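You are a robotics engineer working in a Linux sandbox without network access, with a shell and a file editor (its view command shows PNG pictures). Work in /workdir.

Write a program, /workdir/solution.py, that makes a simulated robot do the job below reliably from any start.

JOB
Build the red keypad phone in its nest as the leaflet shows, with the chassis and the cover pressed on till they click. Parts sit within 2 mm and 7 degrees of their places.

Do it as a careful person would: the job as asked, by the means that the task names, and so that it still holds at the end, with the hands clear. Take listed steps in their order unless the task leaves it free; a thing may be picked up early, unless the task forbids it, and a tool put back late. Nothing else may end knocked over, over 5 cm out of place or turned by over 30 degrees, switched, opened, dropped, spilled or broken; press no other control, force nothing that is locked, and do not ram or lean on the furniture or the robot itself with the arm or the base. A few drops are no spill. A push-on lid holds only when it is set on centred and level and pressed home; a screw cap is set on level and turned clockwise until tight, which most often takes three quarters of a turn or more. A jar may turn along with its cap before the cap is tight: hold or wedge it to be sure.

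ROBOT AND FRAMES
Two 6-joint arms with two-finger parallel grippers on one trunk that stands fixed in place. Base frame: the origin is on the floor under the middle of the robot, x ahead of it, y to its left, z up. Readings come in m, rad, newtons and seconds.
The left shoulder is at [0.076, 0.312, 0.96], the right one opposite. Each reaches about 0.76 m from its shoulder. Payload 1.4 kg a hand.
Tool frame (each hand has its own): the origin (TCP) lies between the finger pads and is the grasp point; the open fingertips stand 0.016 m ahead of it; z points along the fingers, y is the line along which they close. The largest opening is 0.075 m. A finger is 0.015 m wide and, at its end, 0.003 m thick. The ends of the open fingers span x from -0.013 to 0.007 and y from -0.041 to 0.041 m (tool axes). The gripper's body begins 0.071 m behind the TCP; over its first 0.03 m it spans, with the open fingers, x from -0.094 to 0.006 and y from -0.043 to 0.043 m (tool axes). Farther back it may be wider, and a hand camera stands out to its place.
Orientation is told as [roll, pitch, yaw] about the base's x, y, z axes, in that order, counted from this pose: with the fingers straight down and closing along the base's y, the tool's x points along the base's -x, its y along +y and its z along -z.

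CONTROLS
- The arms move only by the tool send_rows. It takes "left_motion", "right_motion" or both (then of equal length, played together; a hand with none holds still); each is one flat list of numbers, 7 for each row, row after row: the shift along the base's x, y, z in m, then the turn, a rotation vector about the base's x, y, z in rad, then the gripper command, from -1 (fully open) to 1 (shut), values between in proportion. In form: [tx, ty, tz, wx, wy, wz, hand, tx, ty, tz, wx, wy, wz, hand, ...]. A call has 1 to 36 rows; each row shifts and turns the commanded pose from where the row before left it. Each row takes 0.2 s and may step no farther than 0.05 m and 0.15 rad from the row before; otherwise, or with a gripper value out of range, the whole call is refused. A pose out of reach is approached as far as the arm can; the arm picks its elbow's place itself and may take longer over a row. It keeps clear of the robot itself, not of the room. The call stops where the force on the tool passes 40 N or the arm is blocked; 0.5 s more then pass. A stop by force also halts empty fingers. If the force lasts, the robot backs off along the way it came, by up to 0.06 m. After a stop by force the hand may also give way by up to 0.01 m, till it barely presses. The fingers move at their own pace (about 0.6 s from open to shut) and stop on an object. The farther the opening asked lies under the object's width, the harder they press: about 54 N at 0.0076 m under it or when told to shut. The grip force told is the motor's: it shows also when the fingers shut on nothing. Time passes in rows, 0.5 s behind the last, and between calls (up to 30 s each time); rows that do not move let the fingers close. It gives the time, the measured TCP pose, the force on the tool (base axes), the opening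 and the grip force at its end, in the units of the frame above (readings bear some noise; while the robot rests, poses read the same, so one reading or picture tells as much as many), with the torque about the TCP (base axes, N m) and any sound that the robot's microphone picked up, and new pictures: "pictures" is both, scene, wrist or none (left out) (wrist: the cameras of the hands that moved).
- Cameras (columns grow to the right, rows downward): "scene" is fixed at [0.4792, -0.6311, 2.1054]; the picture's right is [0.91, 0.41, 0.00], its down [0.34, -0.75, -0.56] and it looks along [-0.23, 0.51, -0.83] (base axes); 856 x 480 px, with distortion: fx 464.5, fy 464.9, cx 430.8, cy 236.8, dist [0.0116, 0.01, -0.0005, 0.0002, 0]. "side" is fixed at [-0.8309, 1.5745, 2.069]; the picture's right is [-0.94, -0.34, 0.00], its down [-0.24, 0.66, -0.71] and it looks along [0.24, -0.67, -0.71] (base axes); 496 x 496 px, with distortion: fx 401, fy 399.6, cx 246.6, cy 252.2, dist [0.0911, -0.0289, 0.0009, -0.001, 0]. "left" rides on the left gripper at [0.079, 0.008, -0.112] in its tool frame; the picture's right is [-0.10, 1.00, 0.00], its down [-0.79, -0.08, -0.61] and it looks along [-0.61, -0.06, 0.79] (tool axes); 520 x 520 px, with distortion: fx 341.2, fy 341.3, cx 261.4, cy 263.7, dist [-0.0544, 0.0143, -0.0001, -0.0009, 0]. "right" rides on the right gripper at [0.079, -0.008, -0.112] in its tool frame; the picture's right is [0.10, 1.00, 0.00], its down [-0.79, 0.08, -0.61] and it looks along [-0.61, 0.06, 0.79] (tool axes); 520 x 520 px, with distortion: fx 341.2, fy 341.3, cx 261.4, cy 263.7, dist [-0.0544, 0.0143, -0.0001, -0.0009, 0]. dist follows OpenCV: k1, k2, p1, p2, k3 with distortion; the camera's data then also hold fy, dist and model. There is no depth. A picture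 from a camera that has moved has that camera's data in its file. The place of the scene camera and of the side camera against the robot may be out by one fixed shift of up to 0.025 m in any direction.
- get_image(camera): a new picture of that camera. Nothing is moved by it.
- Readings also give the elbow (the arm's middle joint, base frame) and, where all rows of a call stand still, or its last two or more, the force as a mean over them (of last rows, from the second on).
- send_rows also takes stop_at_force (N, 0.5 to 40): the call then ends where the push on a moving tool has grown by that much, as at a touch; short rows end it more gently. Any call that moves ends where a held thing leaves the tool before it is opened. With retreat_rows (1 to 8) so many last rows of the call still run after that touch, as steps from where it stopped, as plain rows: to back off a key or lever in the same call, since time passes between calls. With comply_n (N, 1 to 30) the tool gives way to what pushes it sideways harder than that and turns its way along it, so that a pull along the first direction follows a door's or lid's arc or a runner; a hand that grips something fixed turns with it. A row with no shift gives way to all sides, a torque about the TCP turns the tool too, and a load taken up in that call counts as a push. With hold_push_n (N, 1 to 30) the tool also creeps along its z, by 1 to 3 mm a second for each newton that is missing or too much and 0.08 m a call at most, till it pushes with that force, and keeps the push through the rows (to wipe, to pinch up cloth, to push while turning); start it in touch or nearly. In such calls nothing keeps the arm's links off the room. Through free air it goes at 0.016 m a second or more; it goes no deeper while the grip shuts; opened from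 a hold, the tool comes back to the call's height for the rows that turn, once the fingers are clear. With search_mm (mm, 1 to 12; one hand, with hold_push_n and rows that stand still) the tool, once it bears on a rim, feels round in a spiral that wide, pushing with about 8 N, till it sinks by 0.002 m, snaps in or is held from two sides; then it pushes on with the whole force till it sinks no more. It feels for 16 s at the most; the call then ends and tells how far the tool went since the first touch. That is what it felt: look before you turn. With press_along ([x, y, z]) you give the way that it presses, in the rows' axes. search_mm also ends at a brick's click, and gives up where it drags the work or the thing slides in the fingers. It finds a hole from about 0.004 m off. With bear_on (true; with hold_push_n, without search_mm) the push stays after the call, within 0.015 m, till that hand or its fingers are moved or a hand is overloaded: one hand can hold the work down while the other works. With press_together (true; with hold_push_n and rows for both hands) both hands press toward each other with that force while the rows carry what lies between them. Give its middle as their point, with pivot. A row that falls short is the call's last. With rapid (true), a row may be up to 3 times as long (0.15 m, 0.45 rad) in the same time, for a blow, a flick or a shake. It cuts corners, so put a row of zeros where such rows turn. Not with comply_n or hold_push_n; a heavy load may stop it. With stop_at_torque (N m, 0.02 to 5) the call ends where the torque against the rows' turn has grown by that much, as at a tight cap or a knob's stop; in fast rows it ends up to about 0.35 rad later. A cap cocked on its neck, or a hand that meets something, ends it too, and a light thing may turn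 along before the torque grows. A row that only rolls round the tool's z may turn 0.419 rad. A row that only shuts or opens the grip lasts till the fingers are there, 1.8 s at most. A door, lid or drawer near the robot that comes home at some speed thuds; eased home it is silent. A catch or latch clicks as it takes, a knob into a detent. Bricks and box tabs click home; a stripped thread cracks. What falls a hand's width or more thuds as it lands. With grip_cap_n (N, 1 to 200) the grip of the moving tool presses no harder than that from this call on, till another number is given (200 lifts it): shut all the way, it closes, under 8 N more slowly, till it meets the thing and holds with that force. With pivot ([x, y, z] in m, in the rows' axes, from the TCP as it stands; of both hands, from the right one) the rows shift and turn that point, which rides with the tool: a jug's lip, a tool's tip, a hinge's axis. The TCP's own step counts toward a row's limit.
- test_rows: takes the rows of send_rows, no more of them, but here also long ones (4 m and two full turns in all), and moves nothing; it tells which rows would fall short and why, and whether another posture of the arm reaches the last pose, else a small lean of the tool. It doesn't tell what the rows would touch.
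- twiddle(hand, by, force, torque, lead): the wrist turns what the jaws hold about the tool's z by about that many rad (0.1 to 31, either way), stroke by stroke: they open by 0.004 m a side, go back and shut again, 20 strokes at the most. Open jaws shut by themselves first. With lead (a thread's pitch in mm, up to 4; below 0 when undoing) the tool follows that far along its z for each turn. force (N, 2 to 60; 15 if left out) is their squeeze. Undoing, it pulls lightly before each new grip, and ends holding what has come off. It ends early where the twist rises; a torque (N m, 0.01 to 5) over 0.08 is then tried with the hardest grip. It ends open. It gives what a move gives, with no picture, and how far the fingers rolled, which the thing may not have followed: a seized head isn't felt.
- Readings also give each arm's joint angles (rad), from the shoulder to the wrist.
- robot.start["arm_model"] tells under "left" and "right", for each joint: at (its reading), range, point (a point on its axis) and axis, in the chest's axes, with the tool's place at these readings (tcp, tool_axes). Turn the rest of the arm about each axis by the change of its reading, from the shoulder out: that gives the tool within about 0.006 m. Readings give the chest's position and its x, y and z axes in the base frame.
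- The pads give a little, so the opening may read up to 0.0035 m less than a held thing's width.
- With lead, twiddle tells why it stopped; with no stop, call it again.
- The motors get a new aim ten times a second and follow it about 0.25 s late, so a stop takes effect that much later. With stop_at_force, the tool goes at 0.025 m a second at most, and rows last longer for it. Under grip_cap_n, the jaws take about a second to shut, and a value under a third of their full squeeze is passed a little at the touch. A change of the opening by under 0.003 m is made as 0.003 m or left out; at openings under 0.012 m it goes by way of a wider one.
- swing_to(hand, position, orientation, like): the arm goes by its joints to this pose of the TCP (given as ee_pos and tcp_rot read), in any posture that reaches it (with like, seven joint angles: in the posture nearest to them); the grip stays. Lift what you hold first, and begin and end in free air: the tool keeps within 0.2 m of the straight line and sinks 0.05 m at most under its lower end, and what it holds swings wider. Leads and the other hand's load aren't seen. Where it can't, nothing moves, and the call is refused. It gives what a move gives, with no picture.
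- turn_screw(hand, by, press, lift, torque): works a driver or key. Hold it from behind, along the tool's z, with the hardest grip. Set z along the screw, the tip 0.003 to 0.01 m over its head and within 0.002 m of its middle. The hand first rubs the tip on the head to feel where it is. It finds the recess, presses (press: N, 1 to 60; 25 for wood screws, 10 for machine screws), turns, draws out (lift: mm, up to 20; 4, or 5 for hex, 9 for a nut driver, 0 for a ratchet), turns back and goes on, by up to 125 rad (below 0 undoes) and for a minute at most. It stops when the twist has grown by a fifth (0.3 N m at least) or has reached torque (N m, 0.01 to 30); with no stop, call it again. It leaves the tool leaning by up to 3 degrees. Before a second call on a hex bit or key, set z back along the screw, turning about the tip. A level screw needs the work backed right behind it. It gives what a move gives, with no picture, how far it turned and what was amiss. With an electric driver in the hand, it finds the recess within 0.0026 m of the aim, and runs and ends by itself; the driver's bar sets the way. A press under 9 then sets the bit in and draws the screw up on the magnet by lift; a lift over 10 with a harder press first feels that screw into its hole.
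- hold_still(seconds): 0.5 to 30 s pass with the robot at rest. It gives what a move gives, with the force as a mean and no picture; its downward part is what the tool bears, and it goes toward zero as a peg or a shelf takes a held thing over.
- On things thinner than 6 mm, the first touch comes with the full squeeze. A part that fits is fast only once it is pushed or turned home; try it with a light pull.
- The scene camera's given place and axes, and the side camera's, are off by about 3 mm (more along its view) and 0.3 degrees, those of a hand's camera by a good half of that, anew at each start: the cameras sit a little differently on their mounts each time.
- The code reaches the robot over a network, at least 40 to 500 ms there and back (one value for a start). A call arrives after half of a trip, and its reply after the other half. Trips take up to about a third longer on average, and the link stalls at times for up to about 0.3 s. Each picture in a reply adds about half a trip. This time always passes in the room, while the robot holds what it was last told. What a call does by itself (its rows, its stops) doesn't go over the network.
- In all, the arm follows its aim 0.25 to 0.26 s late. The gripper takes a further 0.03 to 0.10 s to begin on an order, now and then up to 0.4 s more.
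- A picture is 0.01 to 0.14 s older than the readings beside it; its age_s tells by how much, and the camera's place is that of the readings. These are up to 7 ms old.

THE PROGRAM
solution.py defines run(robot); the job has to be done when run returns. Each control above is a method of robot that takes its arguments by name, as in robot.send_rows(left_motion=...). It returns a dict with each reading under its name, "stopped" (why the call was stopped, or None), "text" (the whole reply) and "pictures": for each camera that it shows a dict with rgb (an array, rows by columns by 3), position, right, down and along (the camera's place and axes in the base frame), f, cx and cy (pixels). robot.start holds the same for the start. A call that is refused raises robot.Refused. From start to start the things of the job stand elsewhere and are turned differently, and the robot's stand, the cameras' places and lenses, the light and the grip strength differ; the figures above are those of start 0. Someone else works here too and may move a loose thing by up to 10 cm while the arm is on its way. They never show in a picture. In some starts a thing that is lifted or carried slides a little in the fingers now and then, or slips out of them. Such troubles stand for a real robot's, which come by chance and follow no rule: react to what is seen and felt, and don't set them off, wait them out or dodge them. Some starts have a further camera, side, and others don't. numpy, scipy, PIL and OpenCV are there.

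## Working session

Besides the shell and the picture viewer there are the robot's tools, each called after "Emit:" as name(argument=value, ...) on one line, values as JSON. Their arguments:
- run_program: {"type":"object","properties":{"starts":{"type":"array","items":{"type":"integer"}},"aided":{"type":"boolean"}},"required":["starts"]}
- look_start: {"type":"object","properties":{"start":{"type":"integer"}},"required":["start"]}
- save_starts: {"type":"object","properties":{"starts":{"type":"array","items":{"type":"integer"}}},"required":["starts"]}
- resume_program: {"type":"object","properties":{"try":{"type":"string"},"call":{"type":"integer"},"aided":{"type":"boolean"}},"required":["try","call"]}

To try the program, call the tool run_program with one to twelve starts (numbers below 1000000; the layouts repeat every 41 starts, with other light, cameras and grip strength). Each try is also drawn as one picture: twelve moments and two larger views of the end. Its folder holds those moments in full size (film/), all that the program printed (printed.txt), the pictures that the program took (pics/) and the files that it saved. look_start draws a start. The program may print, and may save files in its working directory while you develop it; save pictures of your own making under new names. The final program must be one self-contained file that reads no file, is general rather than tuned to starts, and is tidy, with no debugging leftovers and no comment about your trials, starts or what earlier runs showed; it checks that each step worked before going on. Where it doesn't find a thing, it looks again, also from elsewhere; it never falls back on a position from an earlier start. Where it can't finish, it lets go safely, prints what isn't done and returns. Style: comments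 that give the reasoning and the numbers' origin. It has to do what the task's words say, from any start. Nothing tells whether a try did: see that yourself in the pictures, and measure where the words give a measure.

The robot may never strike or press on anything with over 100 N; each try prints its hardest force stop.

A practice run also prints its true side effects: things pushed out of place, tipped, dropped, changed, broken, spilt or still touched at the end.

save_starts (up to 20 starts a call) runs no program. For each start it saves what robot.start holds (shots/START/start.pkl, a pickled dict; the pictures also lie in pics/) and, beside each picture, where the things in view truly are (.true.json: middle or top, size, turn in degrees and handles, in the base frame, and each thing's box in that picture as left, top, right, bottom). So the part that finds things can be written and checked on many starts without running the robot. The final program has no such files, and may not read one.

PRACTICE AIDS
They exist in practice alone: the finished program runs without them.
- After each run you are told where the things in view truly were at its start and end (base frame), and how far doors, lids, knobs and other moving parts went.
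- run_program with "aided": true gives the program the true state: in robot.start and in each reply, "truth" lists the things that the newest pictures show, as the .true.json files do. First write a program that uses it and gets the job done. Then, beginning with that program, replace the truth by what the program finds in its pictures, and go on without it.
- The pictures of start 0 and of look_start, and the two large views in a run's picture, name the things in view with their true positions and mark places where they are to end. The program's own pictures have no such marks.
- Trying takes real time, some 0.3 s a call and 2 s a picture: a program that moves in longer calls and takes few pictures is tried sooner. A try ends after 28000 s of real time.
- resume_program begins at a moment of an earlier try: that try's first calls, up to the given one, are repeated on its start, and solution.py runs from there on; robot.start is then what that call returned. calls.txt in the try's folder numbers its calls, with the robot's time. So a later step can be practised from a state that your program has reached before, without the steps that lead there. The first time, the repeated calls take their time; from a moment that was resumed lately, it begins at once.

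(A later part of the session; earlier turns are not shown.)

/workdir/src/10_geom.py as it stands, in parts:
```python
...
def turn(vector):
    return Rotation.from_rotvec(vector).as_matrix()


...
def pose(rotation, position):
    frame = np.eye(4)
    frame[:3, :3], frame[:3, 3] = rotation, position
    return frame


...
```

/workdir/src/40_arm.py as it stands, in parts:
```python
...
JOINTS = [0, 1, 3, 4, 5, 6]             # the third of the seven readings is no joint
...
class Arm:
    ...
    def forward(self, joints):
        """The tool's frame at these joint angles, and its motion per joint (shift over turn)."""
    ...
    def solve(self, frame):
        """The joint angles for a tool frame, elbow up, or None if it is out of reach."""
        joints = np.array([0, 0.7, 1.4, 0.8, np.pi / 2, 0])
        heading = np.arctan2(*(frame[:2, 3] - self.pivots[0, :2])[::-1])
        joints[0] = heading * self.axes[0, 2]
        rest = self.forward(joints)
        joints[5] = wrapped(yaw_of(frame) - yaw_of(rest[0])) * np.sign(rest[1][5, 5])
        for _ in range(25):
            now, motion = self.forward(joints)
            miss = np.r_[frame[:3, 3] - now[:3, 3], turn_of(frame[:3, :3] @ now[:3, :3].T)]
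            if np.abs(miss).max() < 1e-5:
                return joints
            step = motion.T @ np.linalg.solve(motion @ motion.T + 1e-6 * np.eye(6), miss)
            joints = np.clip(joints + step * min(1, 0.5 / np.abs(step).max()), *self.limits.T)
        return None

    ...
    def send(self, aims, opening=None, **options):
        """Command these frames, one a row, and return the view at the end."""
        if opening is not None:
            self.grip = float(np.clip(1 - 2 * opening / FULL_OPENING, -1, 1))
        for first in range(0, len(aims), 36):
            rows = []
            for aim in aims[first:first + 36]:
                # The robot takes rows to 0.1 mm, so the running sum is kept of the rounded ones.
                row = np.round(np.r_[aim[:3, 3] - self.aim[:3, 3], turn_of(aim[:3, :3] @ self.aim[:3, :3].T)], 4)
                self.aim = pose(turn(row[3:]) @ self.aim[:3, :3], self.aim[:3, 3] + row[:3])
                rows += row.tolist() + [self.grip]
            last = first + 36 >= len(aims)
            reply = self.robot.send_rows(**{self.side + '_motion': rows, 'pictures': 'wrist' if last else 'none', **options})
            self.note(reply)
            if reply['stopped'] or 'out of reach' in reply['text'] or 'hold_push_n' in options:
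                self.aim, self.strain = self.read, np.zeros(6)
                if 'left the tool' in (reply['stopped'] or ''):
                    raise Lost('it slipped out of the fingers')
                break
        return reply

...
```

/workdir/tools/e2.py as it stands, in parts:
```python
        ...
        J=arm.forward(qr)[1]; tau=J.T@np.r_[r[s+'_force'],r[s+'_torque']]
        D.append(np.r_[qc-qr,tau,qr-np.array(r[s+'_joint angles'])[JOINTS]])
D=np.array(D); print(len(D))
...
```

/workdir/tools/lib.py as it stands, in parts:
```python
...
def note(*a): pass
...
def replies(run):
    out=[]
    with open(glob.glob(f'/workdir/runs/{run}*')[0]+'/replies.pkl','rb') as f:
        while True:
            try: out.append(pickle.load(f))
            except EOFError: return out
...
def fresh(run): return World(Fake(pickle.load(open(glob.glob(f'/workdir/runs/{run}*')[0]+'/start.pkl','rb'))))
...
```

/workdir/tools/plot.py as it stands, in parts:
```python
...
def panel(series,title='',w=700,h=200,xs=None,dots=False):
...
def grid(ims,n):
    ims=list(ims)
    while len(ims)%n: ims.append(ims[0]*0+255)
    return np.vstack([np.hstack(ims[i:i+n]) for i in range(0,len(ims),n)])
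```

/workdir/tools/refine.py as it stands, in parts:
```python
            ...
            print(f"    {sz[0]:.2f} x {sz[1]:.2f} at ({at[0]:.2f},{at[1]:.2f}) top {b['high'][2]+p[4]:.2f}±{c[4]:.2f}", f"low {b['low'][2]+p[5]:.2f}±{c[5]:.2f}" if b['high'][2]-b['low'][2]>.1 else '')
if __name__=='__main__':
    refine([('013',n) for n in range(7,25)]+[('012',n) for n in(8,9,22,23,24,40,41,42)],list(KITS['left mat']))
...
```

View /workdir/view/p.png

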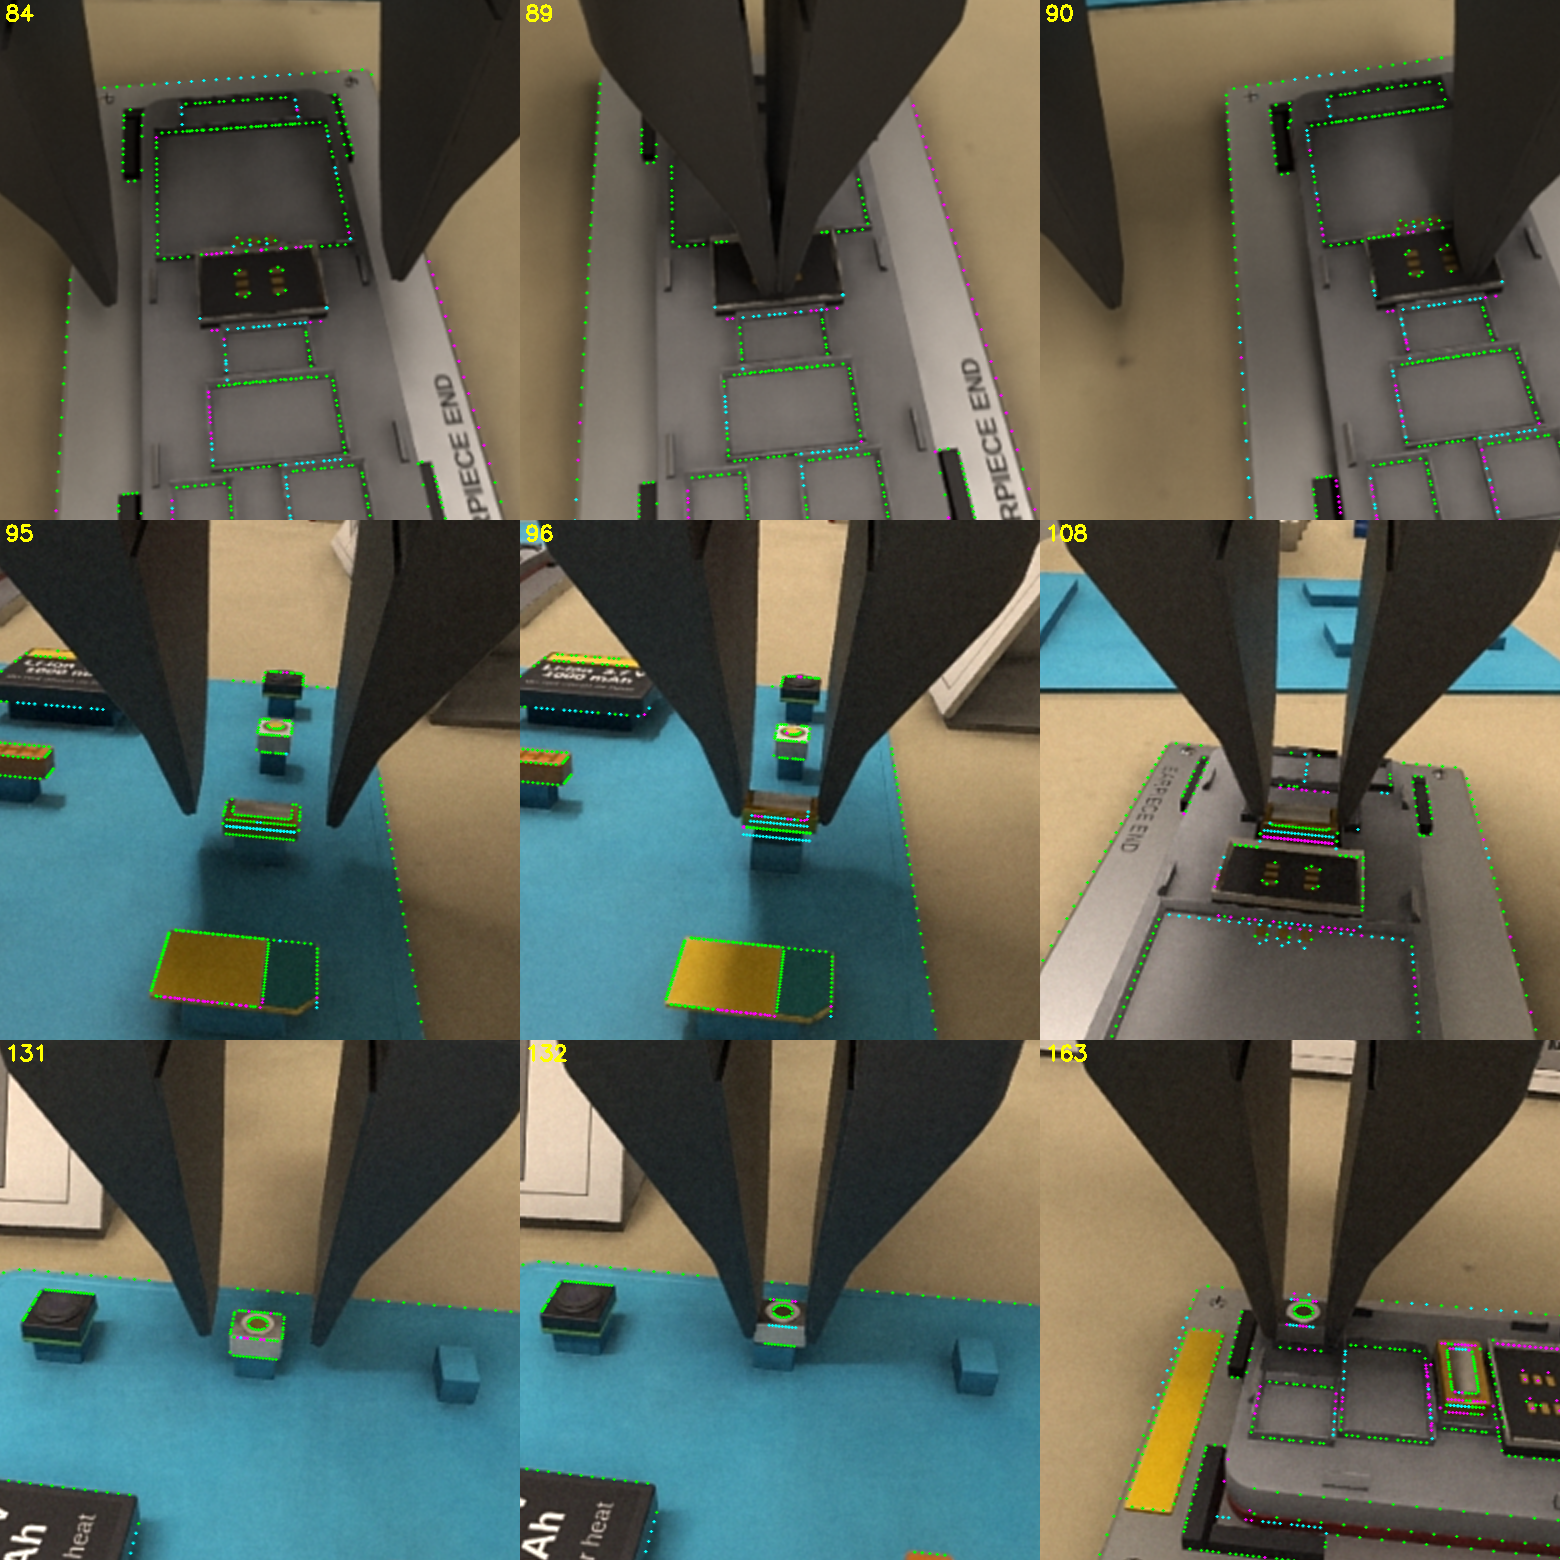

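```bash
cd /workdir && export OMP_NUM_THREADS=1 OPENBLAS_NUM_THREADS=1 && cat tools/plot.py && cat > tools/k2.py <<'E'
import lib; from lib import *
def table(run):
    R=replies(run); W=fresh(run); out=[]
    for side,arm in W.arms.items():
        aim=arm.read; q=arm.solve(arm.read); c=q; t=0
        for n,name,kw,o in R:
            if name!='send_rows' or side+'_motion' not in kw: continue
            rows=np.array(kw[side+'_motion']).reshape(-1,7); cs=[]
            for r in rows:
                aim=pose(turn(r[3:6])@aim[:3,:3],aim[:3,3]+r[:3])
                if len(rows)<7: cs.append(arm.solve(aim))
            p0=arm.read; arm.note(o); bad=bool(o['stopped'] or 'out of reach' in o['text'] or 'hold_push_n' in kw)
            if bad: aim=arm.read
            c1,q1=arm.solve(aim),arm.solve(arm.read)
            if c1 is None or q1 is None: continue
            if not bad: out.append(dict(n=n,side=side,c0=c,q0=q,c1=c1,q1=q1,rows=len(rows),cs=cs,kw={k:v for k,v in kw.items() if 'motion' not in k},F=np.array(o[side+'_force']),p0=p0,p1=arm.read,aim=aim,dt=o['clock']-t,J=arm.forward(q1)[1],qr=np.array(o[side+'_joint angles'])[JOINTS]))
            c,q,t=c1,q1,o['clock']
    return out
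if __name__=='__main__':
    T={r:table(r) for r in sys.argv[1:]}
    pickle.dump(T,open('/workdir/tools/k2.pkl','wb'))
E
python tools/k2.py 017_start7 017_start45 015 && python - <<'E'
import pickle,numpy as np
np.set_printoptions(precision=1,suppress=True,linewidth=200,floatmode='fixed')
T=pickle.load(open('tools/k2.pkl','rb'))
for d in T['017_start7']:
    if 348<=d['n']<=384: print(d['n'],d['rows'],'%.1f'%d['dt'],'dc',(d['c1']-d['c0'])*1e3,'dq',(d['q1']-d['q0'])*1e3,'lag',(d['c1']-d['q1'])*1e3,'dp',(d['p1']-d['p0'])[:3,3]*1e3)
E
```

```text
import numpy as np,cv2
COL=[(200,0,0),(0,140,0),(0,0,220),(0,160,200),(160,0,160),(120,120,0),(0,0,0)]
def panel(series,title='',w=700,h=200,xs=None,dots=False):
    im=np.full((h,w,3),255,np.uint8)
    a=np.concatenate([np.asarray(s,float) for s in series]); lo,hi=np.nanmin(a),np.nanmax(a); hi+=1e-9
    Y=lambda v:(h-12-(v-lo)/(hi-lo)*(h-30))
    st=10**np.floor(np.log10((hi-lo)/2)); 
    if (hi-lo)/st>10: st*=2
    for g in np.arange(np.ceil(lo/st)*st,hi,st):
        cv2.line(im,(40,int(Y(g))),(w,int(Y(g))),(220,220,220)); cv2.putText(im,f'{g:.3g}',(0,int(Y(g))+4),0,0.35,(0,0,0))
    if xs is not None: xl=min(np.min(x) for x in xs); xh=max(np.max(x) for x in xs)+1e-9
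    for k,s in enumerate(series):
        s=np.asarray(s,float); x=np.linspace(45,w-5,len(s)) if xs is None else 45+(np.asarray(xs[k])-xl)/(xh-xl)*(w-50)
        P=np.c_[x,Y(s)].astype(np.int32)
        if not dots: cv2.polylines(im,[P],False,COL[k%7],1,cv2.LINE_AA)
        for p in P: cv2.circle(im,tuple(map(int,p)),2 if dots else 1,COL[k%7],-1)
    cv2.putText(im,title+('' if xs is None else f' x {xl:.3g}..{xh:.3g}'),(50,12),0,0.45,(0,0,0)); return im
def grid(ims,n):
    ims=list(ims)
    while len(ims)%n: ims.append(ims[0]*0+255)
    return np.vstack([np.hstack(ims[i:i+n]) for i in range(0,len(ims),n)])
348 2 215.2 dc [0.0 0.0 0.0 0.0 0.0 0.0] dq [-3.0 -5.5  4.7 -3.0 -1.4  2.1] lag [  27.6  -87.1 -285.5  389.7   27.2   34.3] dp [-0.6  0.2  0.2]
349 23 9.4 dc [-502.0  262.1 -488.9  229.9  487.1 1117.1] dq [-498.1  245.5 -495.5  238.6  481.2 1113.5] lag [-2.1  6.8 -2.6  0.7  5.8  4.4] dp [ 161.7 -246.9    3.7]
350 7 2.6 dc [ -9.4  27.4  34.2 -65.9   5.1  18.5] dq [-10.8  32.4  27.0 -61.2   9.5  17.9] lag [-0.7  1.8  4.6 -4.0  1.4  5.1] dp [  2.5  -6.4 -22.3]
351 4 2.0 dc [ 14.4 -11.9  21.0 -26.4 -12.0  -5.5] dq [  9.9  -2.1  17.5 -26.3  -4.3  -2.3] lag [ 3.8 -8.0  8.0 -4.1 -6.4  1.9] dp [ 0.6  6.2 -2.9]
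352 3 1.4 dc [-11.4   0.3   2.6   0.4  -1.6   0.7] dq [-5.7  0.5 14.0 -7.5 -8.0 -0.9] lag [-1.9 -8.2 -3.4  3.9  0.1  3.4] dp [-2.2 -2.2 -4.0]
353 3 1.4 dc [  7.4  -0.7 -18.0  14.3  11.6   2.5] dq [  4.4  -0.9 -26.9  23.2   8.3   3.7] lag [ 1.1 -7.9  5.6 -4.9  3.3  2.3] dp [2.5 1.6 7.3]
354 4 1.7 dc [ -6.6   0.6  23.5 -22.4  -7.2  -4.8] dq [ -2.7  -6.5  43.5 -37.6  -1.8   0.2] lag [ -2.9  -0.8 -14.4  10.2  -2.1  -2.8] dp [-2.6 -1.6 -7.5]
355 4 1.6 dc [  0.9  15.2 -34.9  28.9  -0.4  -3.1] dq [  0.2   3.2 -30.1  24.3  -1.0  -4.8] lag [ -2.2  11.2 -19.2  14.8  -1.4  -1.1] dp [2.5 0.5 5.9]
357 3 2.2 dc [  4.3   1.1  13.6 -12.4  -1.3   6.6] dq [ 1.6  3.7  2.8 -3.7 -1.0 -0.1] lag [ 0.5  8.7 -8.5  6.0 -1.7  5.6] dp [-0.8  0.9 -2.6]
359 1 1.8 dc [-0.5 -8.7  8.4 -6.0  1.7 -5.6] dq [ 0.5 -1.3  1.5 -3.0  1.1  0.2] lag [-0.5  1.4 -1.5  3.0 -1.0 -0.2] dp [0.5 0.2 0.4]
360 6 2.7 dc [0.0 0.0 0.0 0.0 0.0 0.0] dq [ 0.3  1.4  3.7 -0.0 -0.5 -2.0] lag [-0.8 -0.1 -5.2  3.1 -0.6  1.9] dp [-1.4 -0.1 -1.8]
361 1 1.4 dc [ 0.8  0.1  5.1 -3.0  0.5 -1.8] dq [-0.5 -0.0  0.3 -2.3  0.4 -0.7] lag [ 0.5  0.1 -0.5  2.4 -0.5  0.7] dp [ 0.5 -0.3  0.0]
362 3 1.6 dc [0.0 0.0 0.0 0.0 0.0 0.0] dq [ 0.8 -0.4  1.7 -1.1  0.3  0.8] lag [-0.3  0.5 -2.1  3.6 -0.7 -0.0] dp [-0.2  0.4 -0.2]
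363 3 1.6 dc [ -5.7  15.2 -29.2  21.7  -7.6   3.3] dq [-3.7  2.3 -8.5  6.6 -5.6 -0.6] lag [ -2.4  13.4 -22.8  18.7  -2.7   3.9] dp [ 0.7 -1.0  0.9]
364 3 1.4 dc [  3.6   6.4 -16.5  11.5   3.1   3.2] dq [  1.2  15.9 -40.1  30.4  -0.7   3.7] lag [ 0.0  3.9  0.9 -0.2  1.2  3.4] dp [1.5 1.2 1.9]
365 3 1.5 dc [ -0.2 -21.9  31.1 -25.8   4.0  -3.3] dq [  0.2 -12.1  36.3 -29.7   2.8  -0.4] lag [-0.3 -5.9 -4.3  3.6  2.3  0.5] dp [-1.3 -0.6 -2.8]
366 3 1.4 dc [ -0.4  13.0 -20.6  18.0  -2.5  -1.4] dq [  0.1   1.5 -12.8  11.3   0.0   0.1] lag [ -0.9   5.6 -12.1  10.4  -0.2  -1.0] dp [0.8 0.2 2.4]
367 3 1.4 dc [-0.5  0.8  0.4 -1.1 -1.9 -1.2] dq [-0.0  0.1  0.1 -0.3 -0.0 -0.0] lag [ -1.4   6.3 -11.9   9.5  -2.0  -2.3] dp [ 0.0  0.0 -0.1]
369 3 2.3 dc [ -0.6 -27.2  45.1 -33.9   4.0  -6.3] dq [ -0.5 -15.1  37.3 -25.4   0.3  -7.4] lag [-1.5 -5.8 -4.1  1.1  1.7 -1.2] dp [-2.2 -1.0 -1.7]
370 3 1.4 dc [-0.1 -1.3 -0.5 -1.3  1.9  7.7] dq [ 0.5  1.8 -3.7  3.1  3.7  5.3] lag [-2.1 -9.0 -0.9 -3.3 -0.2  1.2] dp [ 0.1 -0.1  0.0]
371 3 1.5 dc [-0.8 -4.7  5.2 -5.9 -5.8 -6.0] dq [ -1.5  -9.9  13.8 -12.3  -6.6  -0.5] lag [-1.4 -3.8 -9.5  3.1  0.6 -4.3] dp [0.6 0.4 1.7]
372 3 1.4 dc [  2.0  18.0 -17.0  14.1   9.0  -2.2] dq [  1.0   4.0 -10.7   8.3   8.6  -0.7] lag [ -0.5  10.2 -15.8   8.9   1.1  -5.8] dp [ 0.6 -0.8  0.7]
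373 3 1.4 dc [ -0.2   0.7   4.9  -4.4 -10.0  -0.9] dq [ 0.1  1.5 -2.0  0.6 -6.4 -2.8] lag [-0.8  9.4 -8.8  4.0 -2.6 -4.0] dp [ 0.0  1.0 -0.3]
375 3 2.2 dc [ 0.1  4.9 -6.1  5.8 12.1 16.5] dq [-0.5  5.5 -8.1  4.1  4.5  7.2] lag [-0.3  8.9 -6.8  5.6  5.0  5.3] dp [ 0.6 -0.6 -0.7]
376 3 1.4 dc [ 0.7 -9.0 11.5 -3.5  0.8  4.6] dq [-0.1  0.1  4.3 -1.1  0.0  0.3] lag [ 0.5 -0.2  0.5  3.3  5.8  9.6] dp [-1.0 -0.2 -1.2]
377 3 1.5 dc [ 0.7 -4.2  0.4 -0.1  1.2  4.3] dq [ 0.9 -0.8 -0.6  4.6 -0.2  4.9] lag [ 0.4 -3.6  1.4 -1.4  7.3  9.0] dp [-0.8  0.6  0.4]
379 1 1.7 dc [-0.4  3.6 -1.5  1.4 -7.3 -9.0] dq [-0.0  0.3  0.2 -0.5 -0.0 -0.0] lag [-0.0 -0.3 -0.3  0.6 -0.0  0.0] dp [ 0.0  0.0 -0.2]
380 6 2.8 dc [0.0 0.0 0.0 0.0 0.0 0.0] dq [ 0.3 -1.3  3.4 -2.1  0.1  0.3] lag [-0.3  1.0 -3.7  2.6 -0.1 -0.2] dp [-0.3  0.1 -0.2]
381 1 1.5 dc [ 0.3 -1.0  3.7 -2.6  0.1  0.3] dq [0.0 0.0 0.0 0.0 0.0 0.0] lag [-0.0  0.0 -0.0  0.0 -0.0  0.0] dp [0.0 0.0 0.0]
382 3 1.6 dc [0.0 0.0 0.0 0.0 0.0 0.0] dq [ 0.0 -0.4  1.2 -0.8  0.0  0.0] lag [-0.0  0.4 -1.3  0.9 -0.0  0.0] dp [-0.1  0.0 -0.1]
383 3 1.6 dc [ -0.7  -0.5  -7.7   0.4  -2.2 -10.8] dq [-0.8 -0.1 -0.4 -1.8 -3.5 -5.7] lag [ 0.0  0.0 -8.5  3.0  1.2 -5.1] dp [0.5 0.0 0.2]
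384 3 1.4 dc [ 0.4 -0.5 -3.4  4.1  5.1 -1.9] dq [ 0.6 -0.7 -7.1  3.0  4.9  0.1] lag [-0.2  0.3 -4.8  4.2  1.4 -7.0] dp [ 1.6 -0.2  2.3]
```

```bash
cd /workdir && export OMP_NUM_THREADS=1 OPENBLAS_NUM_THREADS=1 && cat > tools/k3.py <<'E'
import pickle,numpy as np,cv2,sys
from plot import *
T=pickle.load(open('/workdir/tools/k2.pkl','rb'))
D=[d for r in T for d in T[r] if d['rows']<7 and np.abs(d['c1']-d['c0']).max()<0.06 and d['q1'][2]>0.95 and abs(d['F'][2])<1.3 and np.abs(d['c0']-d['q0']).max()<0.03]
print(len(D))
ims=[]
for j in range(6):
    x=np.array([(d['c1']-d['q0'])[j] for d in D])*1e3; y=np.array([(d['c1']-d['q1'])[j] for d in D])*1e3
    m=np.abs(x)<30
    ims.append(panel([y[m]],f'j{j} lag after vs free lag',600,400,[x[m]],True))
cv2.imwrite('/workdir/view/p.png',grid(ims,3))
E
python tools/k3.py
```

```text
529
```

View /workdir/view/p.png

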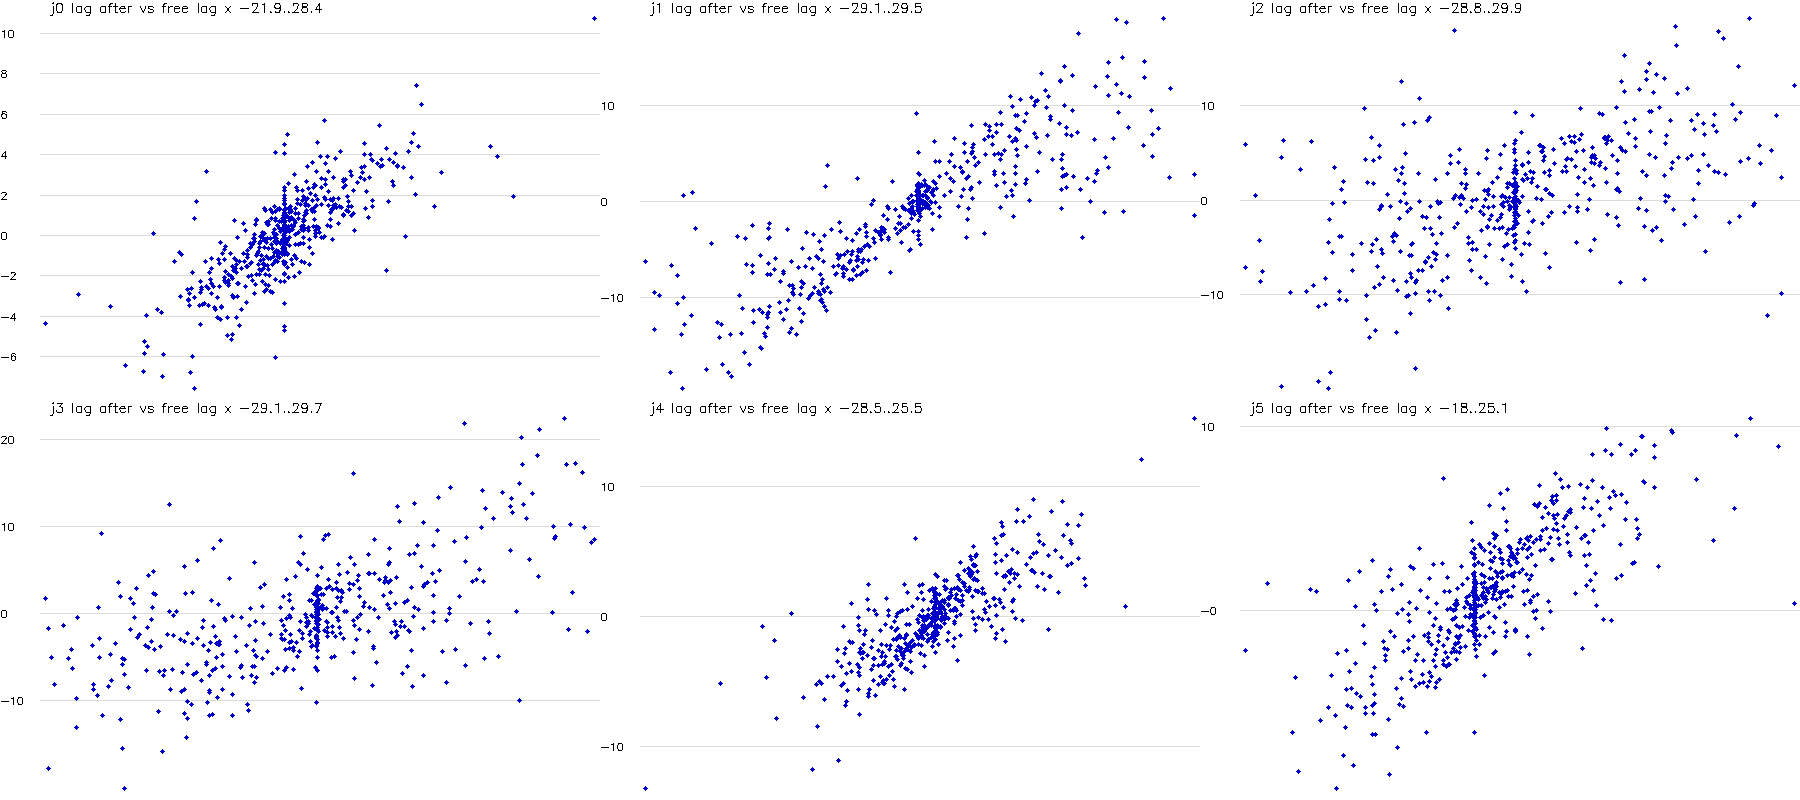

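```bash
cd /workdir && export OMP_NUM_THREADS=1 OPENBLAS_NUM_THREADS=1 && cat > tools/k4.py <<'E'
import pickle,numpy as np
np.set_printoptions(precision=2,suppress=True,linewidth=200,floatmode='fixed')
T=pickle.load(open('/workdir/tools/k2.pkl','rb'))
D=[]
for r in T:
    for a,d in zip(T[r],T[r][1:]):
        d['prev']=a
        if d['rows']<7 and np.abs(d['c1']-d['c0']).max()<0.06 and d['q1'][2]>0.95 and abs(d['F'][2])<1.3 and np.abs(d['c0']-d['q0']).max()<0.03 and a['side']==d['side']: D.append(d)
dc=np.array([d['c1']-d['c0'] for d in D])*1e3; l0=np.array([d['c0']-d['q0'] for d in D])*1e3; l1=np.array([d['c1']-d['q1'] for d in D])*1e3
pdq=np.array([d['prev']['q1']-d['prev']['q0'] for d in D])*1e3; pl=np.array([d['prev']['c0']-d['prev']['q0'] for d in D])*1e3
fl=l0+dc; rows=np.array([d['rows'] for d in D]); J=np.array([d['J'][:3] for d in D])
def cv(X,y):
    X=np.c_[X,np.ones(len(X))]; H=X@np.linalg.solve(X.T@X+1e-1*np.eye(X.shape[1]),X.T); return (y-H@y)/(1-np.diag(H)), np.linalg.solve(X.T@X+1e-1*np.eye(X.shape[1]),X.T@y)
mv=np.abs(dc).max(1)>0.01; relax=np.abs(fl).max(1)<0.3
for name,m in (('moves',mv&~relax),('relax',relax&mv),('still',~mv)):
    print(name,m.sum(),'dq sd',(fl-l1)[m].std(0),'cart',np.einsum('nij,nj->ni',J[m],(fl-l1)[m]).std(0))
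    for fn,F in (('tanh',lambda j:np.c_[np.tanh(fl[:,j]/8),fl[:,j]]),('+l0',lambda j:np.c_[np.tanh(fl[:,j]/8),fl[:,j],l0[:,j],np.tanh(dc[:,j]/5)]),('+prev',lambda j:np.c_[np.tanh(fl[:,j]/8),fl[:,j],l0[:,j],np.tanh(dc[:,j]/5),np.tanh(pdq[:,j]/3),pl[:,j]]),('cross',lambda j:np.c_[np.tanh(fl/8),l0,dc,np.tanh(pdq[:,j]/3)])):
        R=np.array([cv(F(j)[m],l1[m,j])[0] for j in range(6)]).T
        print('  ',fn,R.std(0),'cart',np.einsum('nij,nj->ni',J[m],R).std(0))
        if fn=='+l0' and name=='moves': print(np.array([cv(F(j)[m],l1[m,j])[1] for j in range(6)])); print(np.corrcoef(R.T))
m=mv&~relax
size=np.linalg.norm(np.einsum('nij,nj->ni',J,dc),axis=1)
R=np.array([cv(np.c_[np.tanh(fl[:,j]/8),fl[:,j],l0[:,j],np.tanh(dc[:,j]/5)][m],l1[m,j])[0] for j in range(6)]).T; C=np.einsum('nij,nj->ni',J[m],R)
for lo,hi in((0,1),(1,2),(2,4),(4,6),(6,9),(9,30)):
    k=(size[m]>=lo)&(size[m]<hi); print(lo,hi,k.sum(),C[k].std(0))
E
python tools/k4.py
```

```text
moves 410 dq sd [ 4.22  9.08 13.46 15.88  5.34  4.62] cart [1.65 1.62 4.20]
   tanh [1.46 3.72 5.78 5.80 2.36 2.33] cart [0.95 0.87 1.32]
   +l0 [1.36 3.68 5.63 5.58 2.24 2.25] cart [0.90 0.78 1.28]
[[ 3.59  0.14  0.08 -1.21 -0.00]
 [ 5.42  0.11  0.13  0.63 -0.88]
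 [-0.12  0.01  0.35  3.45  0.32]
 [ 0.70  0.04  0.36  1.99 -0.04]
 [ 0.87  0.15  0.36  1.55 -0.08]
 [ 2.06  0.04  0.36  1.45  0.46]]
[[ 1.00  0.11 -0.05 -0.01  0.38  0.35]
 [ 0.11  1.00 -0.61  0.54  0.05  0.22]
 [-0.05 -0.61  1.00 -0.81 -0.05 -0.25]
 [-0.01  0.54 -0.81  1.00  0.08  0.18]
 [ 0.38  0.05 -0.05  0.08  1.00  0.21]
 [ 0.35  0.22 -0.25  0.18  0.21  1.00]]
   +prev [1.35 3.44 5.60 5.52 2.26 2.18] cart [0.87 0.77 1.21]
   cross [1.40 3.53 5.65 5.43 2.27 2.27] cart [0.86 0.78 1.23]
relax 59 dq sd [1.66 1.40 2.69 2.44 1.08 1.46] cart [0.51 0.56 0.48]
   tanh [1.69 1.42 2.77 2.50 1.10 1.47] cart [0.52 0.57 0.47]
   +l0 [1.52 1.42 2.82 2.54 1.10 1.33] cart [0.48 0.51 0.46]
   +prev [1.39 1.30 2.89 2.64 1.07 1.37] cart [0.50 0.50 0.49]
   cross [1.52 1.44 2.94 2.67 1.10 1.41] cart [0.49 0.52 0.44]
still 60 dq sd [1.16 1.13 2.34 2.24 1.15 1.54] cart [0.46 0.42 0.45]
   tanh [0.93 1.13 2.40 2.25 0.99 1.65] cart [0.43 0.38 0.43]
   +l0 [0.93 1.13 2.40 2.25 0.99 1.65] cart [0.43 0.38 0.43]
   +prev [0.84 1.19 2.48 2.33 1.01 1.77] cart [0.41 0.32 0.44]
   cross [0.90 1.21 2.59 2.43 1.06 1.52] cart [0.45 0.39 0.44]
0 1 7 [0.80 0.79 1.52]
1 2 46 [0.73 0.56 0.86]
2 4 153 [0.96 0.73 1.24]
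4 6 94 [0.87 0.82 1.17]
6 9 66 [0.88 0.95 1.42]
9 30 44 [0.90 0.79 1.55]
```

```bash
cd /workdir && for r in 006_start4 007_start11 008_start4 010_start7; do echo "== $r"; sed -n '/^def run/,$p' runs/$r/solution.py | cut -c1-200 | head -48; done
```

```text
== 006_start4
def run(robot):
    st=robot.start
    L=Arm(robot,'left'); R=Arm(robot,'right')
    L.go([0.3,0.25,0.95],ori(0,0),pics='wrist',tag='high')
    T=lambda n: truth(st,n)['centre']
    orbit(L,T('face shell'),'shell',[-90,-45,0,45,90],lean=-10)
    orbit(L,T('main board'),'board',[-90,0,60],lean=-10)
    orbit(L,T('display'),'display',[-60,0,60],lean=0)
    orbit(L,T('keypad'),'keypad',[-60,0,60],lean=0)
    nest=[0.368,0.05,0.75]
    orbit(L,nest,'nest',[-110,-90,-45,0,45],lean=0,h=0.05)
    orbit(L,nest,'nest',[0,-90],lean=20,h=0.03)
    L.go([0.38,0.05,0.80],ori(0,15),tag='s')
    for ax in range(3):
        for k,(d,n) in enumerate([(0.0005,10),(-0.0005,20),(0.0005,10)]):
            for i in range(n):
                e=np.zeros(3); e[ax]=d
                L.go(L.p+e,L.R,tag=f'step{ax}',rest=0,pics='wrist' if i%5==4 else None)
    for g in (-1,-0.5,0,0.5,0.8,1): L.go([0.50,0.1,0.85],ori(0,20),g=g,rest=4,pics='wrist',tag=f'grip {g}')
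    L.go([0.3,0.45,0.95],ori(0,0),g=-1)
    R.go([0.3,-0.2,0.95],ori(0,0),pics='wrist',tag='high')
    orbit(R,T('chassis'),'chassis',[-90,-45,0,45,90],lean=-10)
    orbit(R,T('small battery'),'battery',[-60,0,60],lean=0)
    orbit(R,T('aerial'),'aerial',[-60,0,60],lean=0)
    orbit(R,T('loudspeaker'),'speaker',[-60,0,60],lean=0)
    for n in ('camera','torch lamp','vibration motor','test card'):
        orbit(R,T(n),n,[0,45],lean=10,h=0.025,back=0.015)
    orbit(R,T('battery cover'),'cover',[0,45,90],lean=15)
    for g in (-1,-0.5,0,0.5,0.8,1): R.go([0.50,-0.1,0.87],ori(0,20),g=g,rest=4,pics='wrist',tag=f'grip {g}')
    pickle.dump(LOG,open('log.pkl','wb'))
== 007_start11
def run(robot):
    st=robot.start
    L=Arm(robot,'left'); R=Arm(robot,'right')
    T=lambda n: truth(st,n)['centre']
    L.go([0.3,0.25,0.96],ori(-90,35))
    R.go([0.3,-0.04,0.90],ori(0,0),g=1,rest=4)
    for y,z in((0.03,0.95),(0.02,0.94)): L.go([0.3,y,z],ori(-90,40),pics='wrist',tag='finger side')
    L.go([0.3,0.06,0.95],ori(-90,40))
    R.go([0.3,-0.05,0.90],ori(90,0),g=0.5,rest=4)
    L.go([0.3,0.07,0.95],ori(-90,40),pics='wrist',tag='finger back')
    L.go([0.3,0.3,0.95],ori(0,0))
    R.go([0.3,-0.2,0.9],ori(0,0),g=-1)
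    orbit(R,T('battery cover'),'cover',[-90,-45,0,45,90],lean=-10)
    orbit(R,T('chassis'),'chassis',[-90,-45,0,45,90],lean=-10,h=0.025)
    R.go([0.3,-0.4,0.95],ori(0,0),g=-1)
    L.go([0.45,0.1,1.0],ori(0,45),pics='wrist',tag='leaf')
    lf=truth(L.last,'keypad phone leaflet'); print(lf)
    a=np.radians(lf['yaw']+90); c=np.array(lf['centre']); ex=np.array([np.cos(a),np.sin(a),0]); ey=np.array([-np.sin(a),np.cos(a),0])
    for z in (1.0,0.92):
        for y in (0.12,0.04,-0.04):
            p=c+ex*(-0.0965+(z-0.74)*0.42-0.05)+ey*y; p[2]=z
            L.go(p,ori(lf['yaw']+90,45),pics='wrist',tag='leaf')
    L.go([0.35,0.35,0.98],ori(0,20))
    R.go([0.4,-0.2,1.0],ori(0,45))
    for z in (1.0,0.92):
        for y in (-0.04,-0.13):
            p=c+ex*(-0.0965+(z-0.74)*0.42-0.05)+ey*y; p[2]=z
            R.go(p,ori(lf['yaw']+90,45),pics='wrist',tag='leaf')
    pickle.dump(LOG,open('log.pkl','wb'))
== 008_start4
def run(robot):
    st=robot.start
    L=Arm(robot,'left'); R=Arm(robot,'right'); rng=np.random.default_rng(1)
    T=lambda n: np.array(truth(st,n)['centre'])
    L.go([0.4,0.3,0.9],ori(0,10)); R.go([0.4,-0.3,0.9],ori(0,10))
    L.go(T('keypad')+[0.0,0.02,0.04],ori(0,10)); R.go(T('aerial')+[0.04,0,0.035],ori(0,20))
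    arms=[L,R]; q0=[A.K.ik(A.p,A.R,A.q())[0] for A in arms]
    LOG.clear()
    def away():
        d=rng.choice([-1,1],6)*0.03
        d[3]=-np.sign(d[1])*abs(d[3])
        return [[q+d/2,q+d,q+d,q+d/2,q] for q in q0]
    for i in range(6):
        both(robot,arms,away(),'plain','wrist')
        for k in range(4): both(robot,arms,[[q] for q in q0],'rest','wrist' if k==3 else None)
    amp=np.array([12,18,-22,14,8,12])*1e-3
    for mode,seq in (('d1',[(-0.8)**k for k in range(12)]),('d2',np.repeat([(-0.75)**k for k in range(8)],2)),('d3',[1.5*(-0.88)**k for k in range(20)])):
        for i in range(5):
            a=away()
            both(robot,arms,[p+[q+amp*s for s in seq]+[q] for p,q in zip(a,q0)],mode,'wrist')
    # linearity after dither
    for i in range(8):
        d=rng.normal(size=3)*0.001; qs=[A.K.ik(A.K.fk(q)[0]+d,A.K.fk(q)[1],q)[0] for A,q in zip(arms,q0)]
        both(robot,arms,[[q+amp*(-0.8)**k for k in range(12)]+[q] for q in qs],'lin','wrist')
    # single joints in small steps
    for j in range(6):
        qs=[q.copy() for q in q0]
        for s in [1]*10+[-1]*20+[1]*10:
            for q in qs: q[j]+=s*0.003
            both(robot,arms,[[q] for q in qs],f'j{j}')
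    pickle.dump(LOG,open('log.pkl','wb'))
== 010_start7
def run(robot):
    st=robot.start
    L=Arm(robot,'left'); R=Arm(robot,'right'); rng=np.random.default_rng(1)
    L.go([0.45,0.2,0.82],ori(-90,0)); R.go([0.5,-0.3,0.82],ori(0,20))
    arms=[L,R]; q0=[A.K.ik(A.p,A.R,A.q())[0] for A in arms]
    LOG.clear(); qs=[q.copy() for q in q0]
    def shifted(qs,d): return [A.K.ik(A.K.fk(q)[0]+d,A.K.fk(q)[1],q)[0] for A,q in zip(arms,qs)]
    for name,d,n in (('tiny+',[3e-5,0,0],1),('tiny-',[-3e-5,0,0],1),('y+',[0,2e-4,0],1),('y-',[0,-2e-4,0],1),('long',[0,3e-5,0],10)):
        for k in range(15):
            paths=[[],[]]
            for i in range(n):
                qs=shifted(qs,np.array(d)); paths[0].append(qs[0]); paths[1].append(qs[1])
            both(robot,arms,paths,name)
    band=np.array([3.5,9,5,4.5,4.5,4])*1e-3
    for mode in ('int','kick','kick3'):
        for trial in range(8):
            goal=shifted(q0,rng.normal(size=3)*0.004)
            qs=shifted(goal,np.array([0,0,0.012])); o=both(robot,arms,[[q]*2 for q in qs],'away')
            last=[np.zeros(6),np.zeros(6)]
            for it in range(10):
                new=[]
                for a in range(2):
                    e=goal[a]-o['qr'][a]
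                    if mode=='int': new.append(qs[a]+e*0.9)
                    else:
                        want=np.tanh(e/0.002); 
                        if it==0: last[a]=-want*0
                        new.append(qs[a]+e*0.8+0.6*band*(want-last[a])*np.abs(want)); last[a]=last[a]+(want-last[a])*np.abs(want)
                n=3 if mode=='kick3' else 1
                o=both(robot,arms,[[q+(w-q)*(i+1)/n for i in range(n)]+[w]*(n>1) for q,w in zip(qs,new)],mode); o['goal']=goal; o['it']=it; qs=new
    pickle.dump(LOG,open('log.pkl','wb'))
```

```bash
cd /workdir && python - <<'E'
import pickle,numpy as np
np.set_printoptions(precision=1,suppress=True,linewidth=220,floatmode='fixed')
L=pickle.load(open('runs/010_start7/log.pkl','rb'))
P=np.array([o['left_ee_pos']+o['right_ee_pos'] if isinstance(o['left_ee_pos'],list) else np.r_[o['left_ee_pos'],o['right_ee_pos']] for o in L])*1e3
for tag in ('tiny+','y+','y-','long'):
    k=[i for i,o in enumerate(L) if o['tag']==tag]
    print(tag); print((P[k]-P[0]).T)
L=pickle.load(open('runs/008_start4/log.pkl','rb'))
P=np.array([np.r_[o['left_ee_pos'],o['right_ee_pos']] for o in L])*1e3
k=[i for i,o in enumerate(L) if o['tag'] in('plain','rest')]; print((P[k]-P[k].mean(0)).T)
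for tag in ('d1','d2','d3'):
    kk=[i for i,o in enumerate(L) if o['tag']==tag]; print(tag,P[kk].std(0))
E
```

```text
tiny+
[[ 0.0  0.0  0.0  0.0 -0.1 -0.1 -0.1 -0.1 -0.1 -0.2 -0.2 -0.2  0.0  0.0 -0.1]
 [ 0.0  0.0  0.1  0.1  0.1  0.2  0.2  0.2  0.2  0.3  0.3  0.3  0.2  0.2  0.2]
 [ 0.0  0.0  0.0 -0.1 -0.1 -0.1 -0.2 -0.2 -0.2 -0.3 -0.3 -0.3 -0.4 -0.5 -0.5]
 [ 0.0  0.0  0.1  0.1  0.1  0.2  0.2  0.2  0.3  0.3  0.3  0.4  0.4  0.4  0.4]
 [ 0.0  0.0  0.0  0.0  0.0  0.1  0.1  0.1  0.1  0.1  0.1  0.2  0.2  0.2  0.2]
 [ 0.0  0.1  0.1  0.1  0.1  0.1  0.1  0.1  0.1  0.1  0.1  0.1  0.1  0.1  0.1]]
y+
[[-0.3 -0.8 -0.5 -0.5 -0.5 -0.4 -0.4 -0.4 -0.7 -0.6 -0.6 -0.9 -1.0 -1.0 -1.0]
 [ 0.5 -0.4  1.3  1.6  1.6  1.7  1.7  1.7  1.9  2.3  2.6  3.5  3.6  3.6  3.7]
 [-0.9 -1.4 -1.2 -1.2 -1.2 -1.2 -1.2 -1.2 -1.6 -1.6 -1.7 -2.0 -2.0 -2.0 -2.0]
 [ 0.8  0.8  0.8  0.9  1.2  1.1  1.1  1.1  1.1  1.1  1.1  1.1  1.1  1.0  1.1]
 [ 0.3 -0.6 -0.4  0.2  0.2  0.2  0.2  0.2  0.2  0.7  0.6  0.7  1.2  1.2  1.6]
 [ 0.3  0.3  0.3  0.0  0.1  0.0  0.0  0.0  0.0  0.0  0.0  0.0  0.2  0.1  0.1]]
y-
[[-1.0 -0.8 -0.8 -1.0 -0.9 -0.9 -0.8 -0.8 -0.8 -0.8 -0.9 -1.6 -0.9 -1.0 -1.0]
 [ 3.7  3.5  3.6  3.6  3.6  3.6  3.6  3.6  3.6  3.2  3.2  1.9  2.9  2.5  2.5]
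 [-2.0 -2.2 -2.2 -2.0 -2.1 -2.1 -2.1 -2.1 -2.0 -1.9 -2.0 -2.5 -2.1 -2.1 -2.1]
 [ 1.1  1.1  1.1  1.1  1.1  1.1  1.1  1.1  1.1  1.0  1.0  1.0  1.0  1.0  1.0]
 [ 1.7  1.5  1.5  1.5  1.5  1.2  1.8  0.8  0.8  0.8  0.8  0.8  0.2  0.4  0.4]
 [ 0.1  0.2  0.1  0.1  0.1  0.2  0.3  0.0  0.0  0.0 -0.1 -0.1  0.0  0.0  0.0]]
long
[[-0.9 -0.8 -0.8 -0.7 -0.5 -0.5 -0.4 -0.4 -0.4 -0.4 -0.4 -0.3 -0.3 -0.3 -0.3]
 [ 2.5  2.4  2.4  2.4  2.2  2.2  2.3  2.3  2.3  2.3  2.3  2.3  2.3  2.3  2.3]
 [-2.1 -2.0 -2.0 -2.0 -1.9 -1.8 -1.8 -1.8 -1.8 -1.8 -1.8 -1.8 -1.8 -1.8 -1.8]
 [ 1.0  1.0  1.0  0.9  0.9  0.9  0.9  0.9  0.9  0.9  0.9  0.9  0.9  0.8  0.8]
 [ 0.3  0.3  0.3  0.3  0.3  0.3  0.3  0.2  0.2  0.2  0.2  0.2  0.2  0.2  0.2]
 [ 0.0 -0.1 -0.1 -0.1 -0.1 -0.2 -0.2 -0.2 -0.2 -0.2 -0.3 -0.3 -0.3 -0.3 -0.3]]
[[-1.8 -1.9 -1.9 -1.8 -1.8  1.8  1.7  1.7  1.7  1.7  1.0  0.9  0.8  0.8  0.8 -1.3 -1.3 -1.3 -1.3 -1.2  2.1  1.8  1.8  1.8  1.7 -1.2 -1.1 -1.1 -1.1 -1.1]
 [ 1.1  1.0  1.0  1.0  1.0 -0.8 -0.8 -0.8 -0.8 -0.8  1.2  1.4  1.4  1.4  1.4  0.8  1.0  1.0  1.0  0.9 -2.2 -2.3 -2.3 -2.2 -2.2 -0.3 -0.3 -0.3 -0.3 -0.3]
 [-4.9 -5.0 -5.0 -5.0 -4.9 -1.1 -1.2 -1.2 -1.2 -1.1 -1.0 -1.1 -1.1 -1.1 -1.1  1.8  1.8  1.8  1.8  1.8  3.6  3.4  3.4  3.4  3.3  1.8  1.9  1.9  1.9  1.9]
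 [-2.6 -2.4 -2.6 -2.5 -2.5  1.0  1.0  0.9  0.9  0.9  1.6  1.5  1.5  1.5  1.4 -0.7 -0.3 -0.3 -0.3 -0.3  1.5  1.3  1.3  1.3  1.3 -1.1 -1.1 -1.1 -1.0 -1.0]
 [-0.6 -0.2  0.0  0.0  0.0  1.9  1.9  1.9  1.9  1.8 -0.8 -1.1 -1.0 -1.0 -1.0 -0.7 -0.8 -0.7 -0.7 -0.7  0.9  0.9  0.9  0.9  0.9 -1.1 -1.1 -1.0 -1.0 -1.0]
 [-3.8 -3.3 -3.0 -3.0 -3.0 -1.5 -1.5 -1.5 -1.5 -1.5 -1.4 -1.7 -1.7 -1.7 -1.7  0.5  0.9  0.9  0.9  0.9  3.2  2.7  2.7  2.7  2.7  2.8  2.9  2.9  2.9  2.9]]
d1 [0.4 0.4 0.6 0.7 0.2 0.2]
d2 [1.0 0.8 0.6 0.5 0.5 0.5]
d3 [0.6 0.4 0.8 0.3 0.6 0.6]
```

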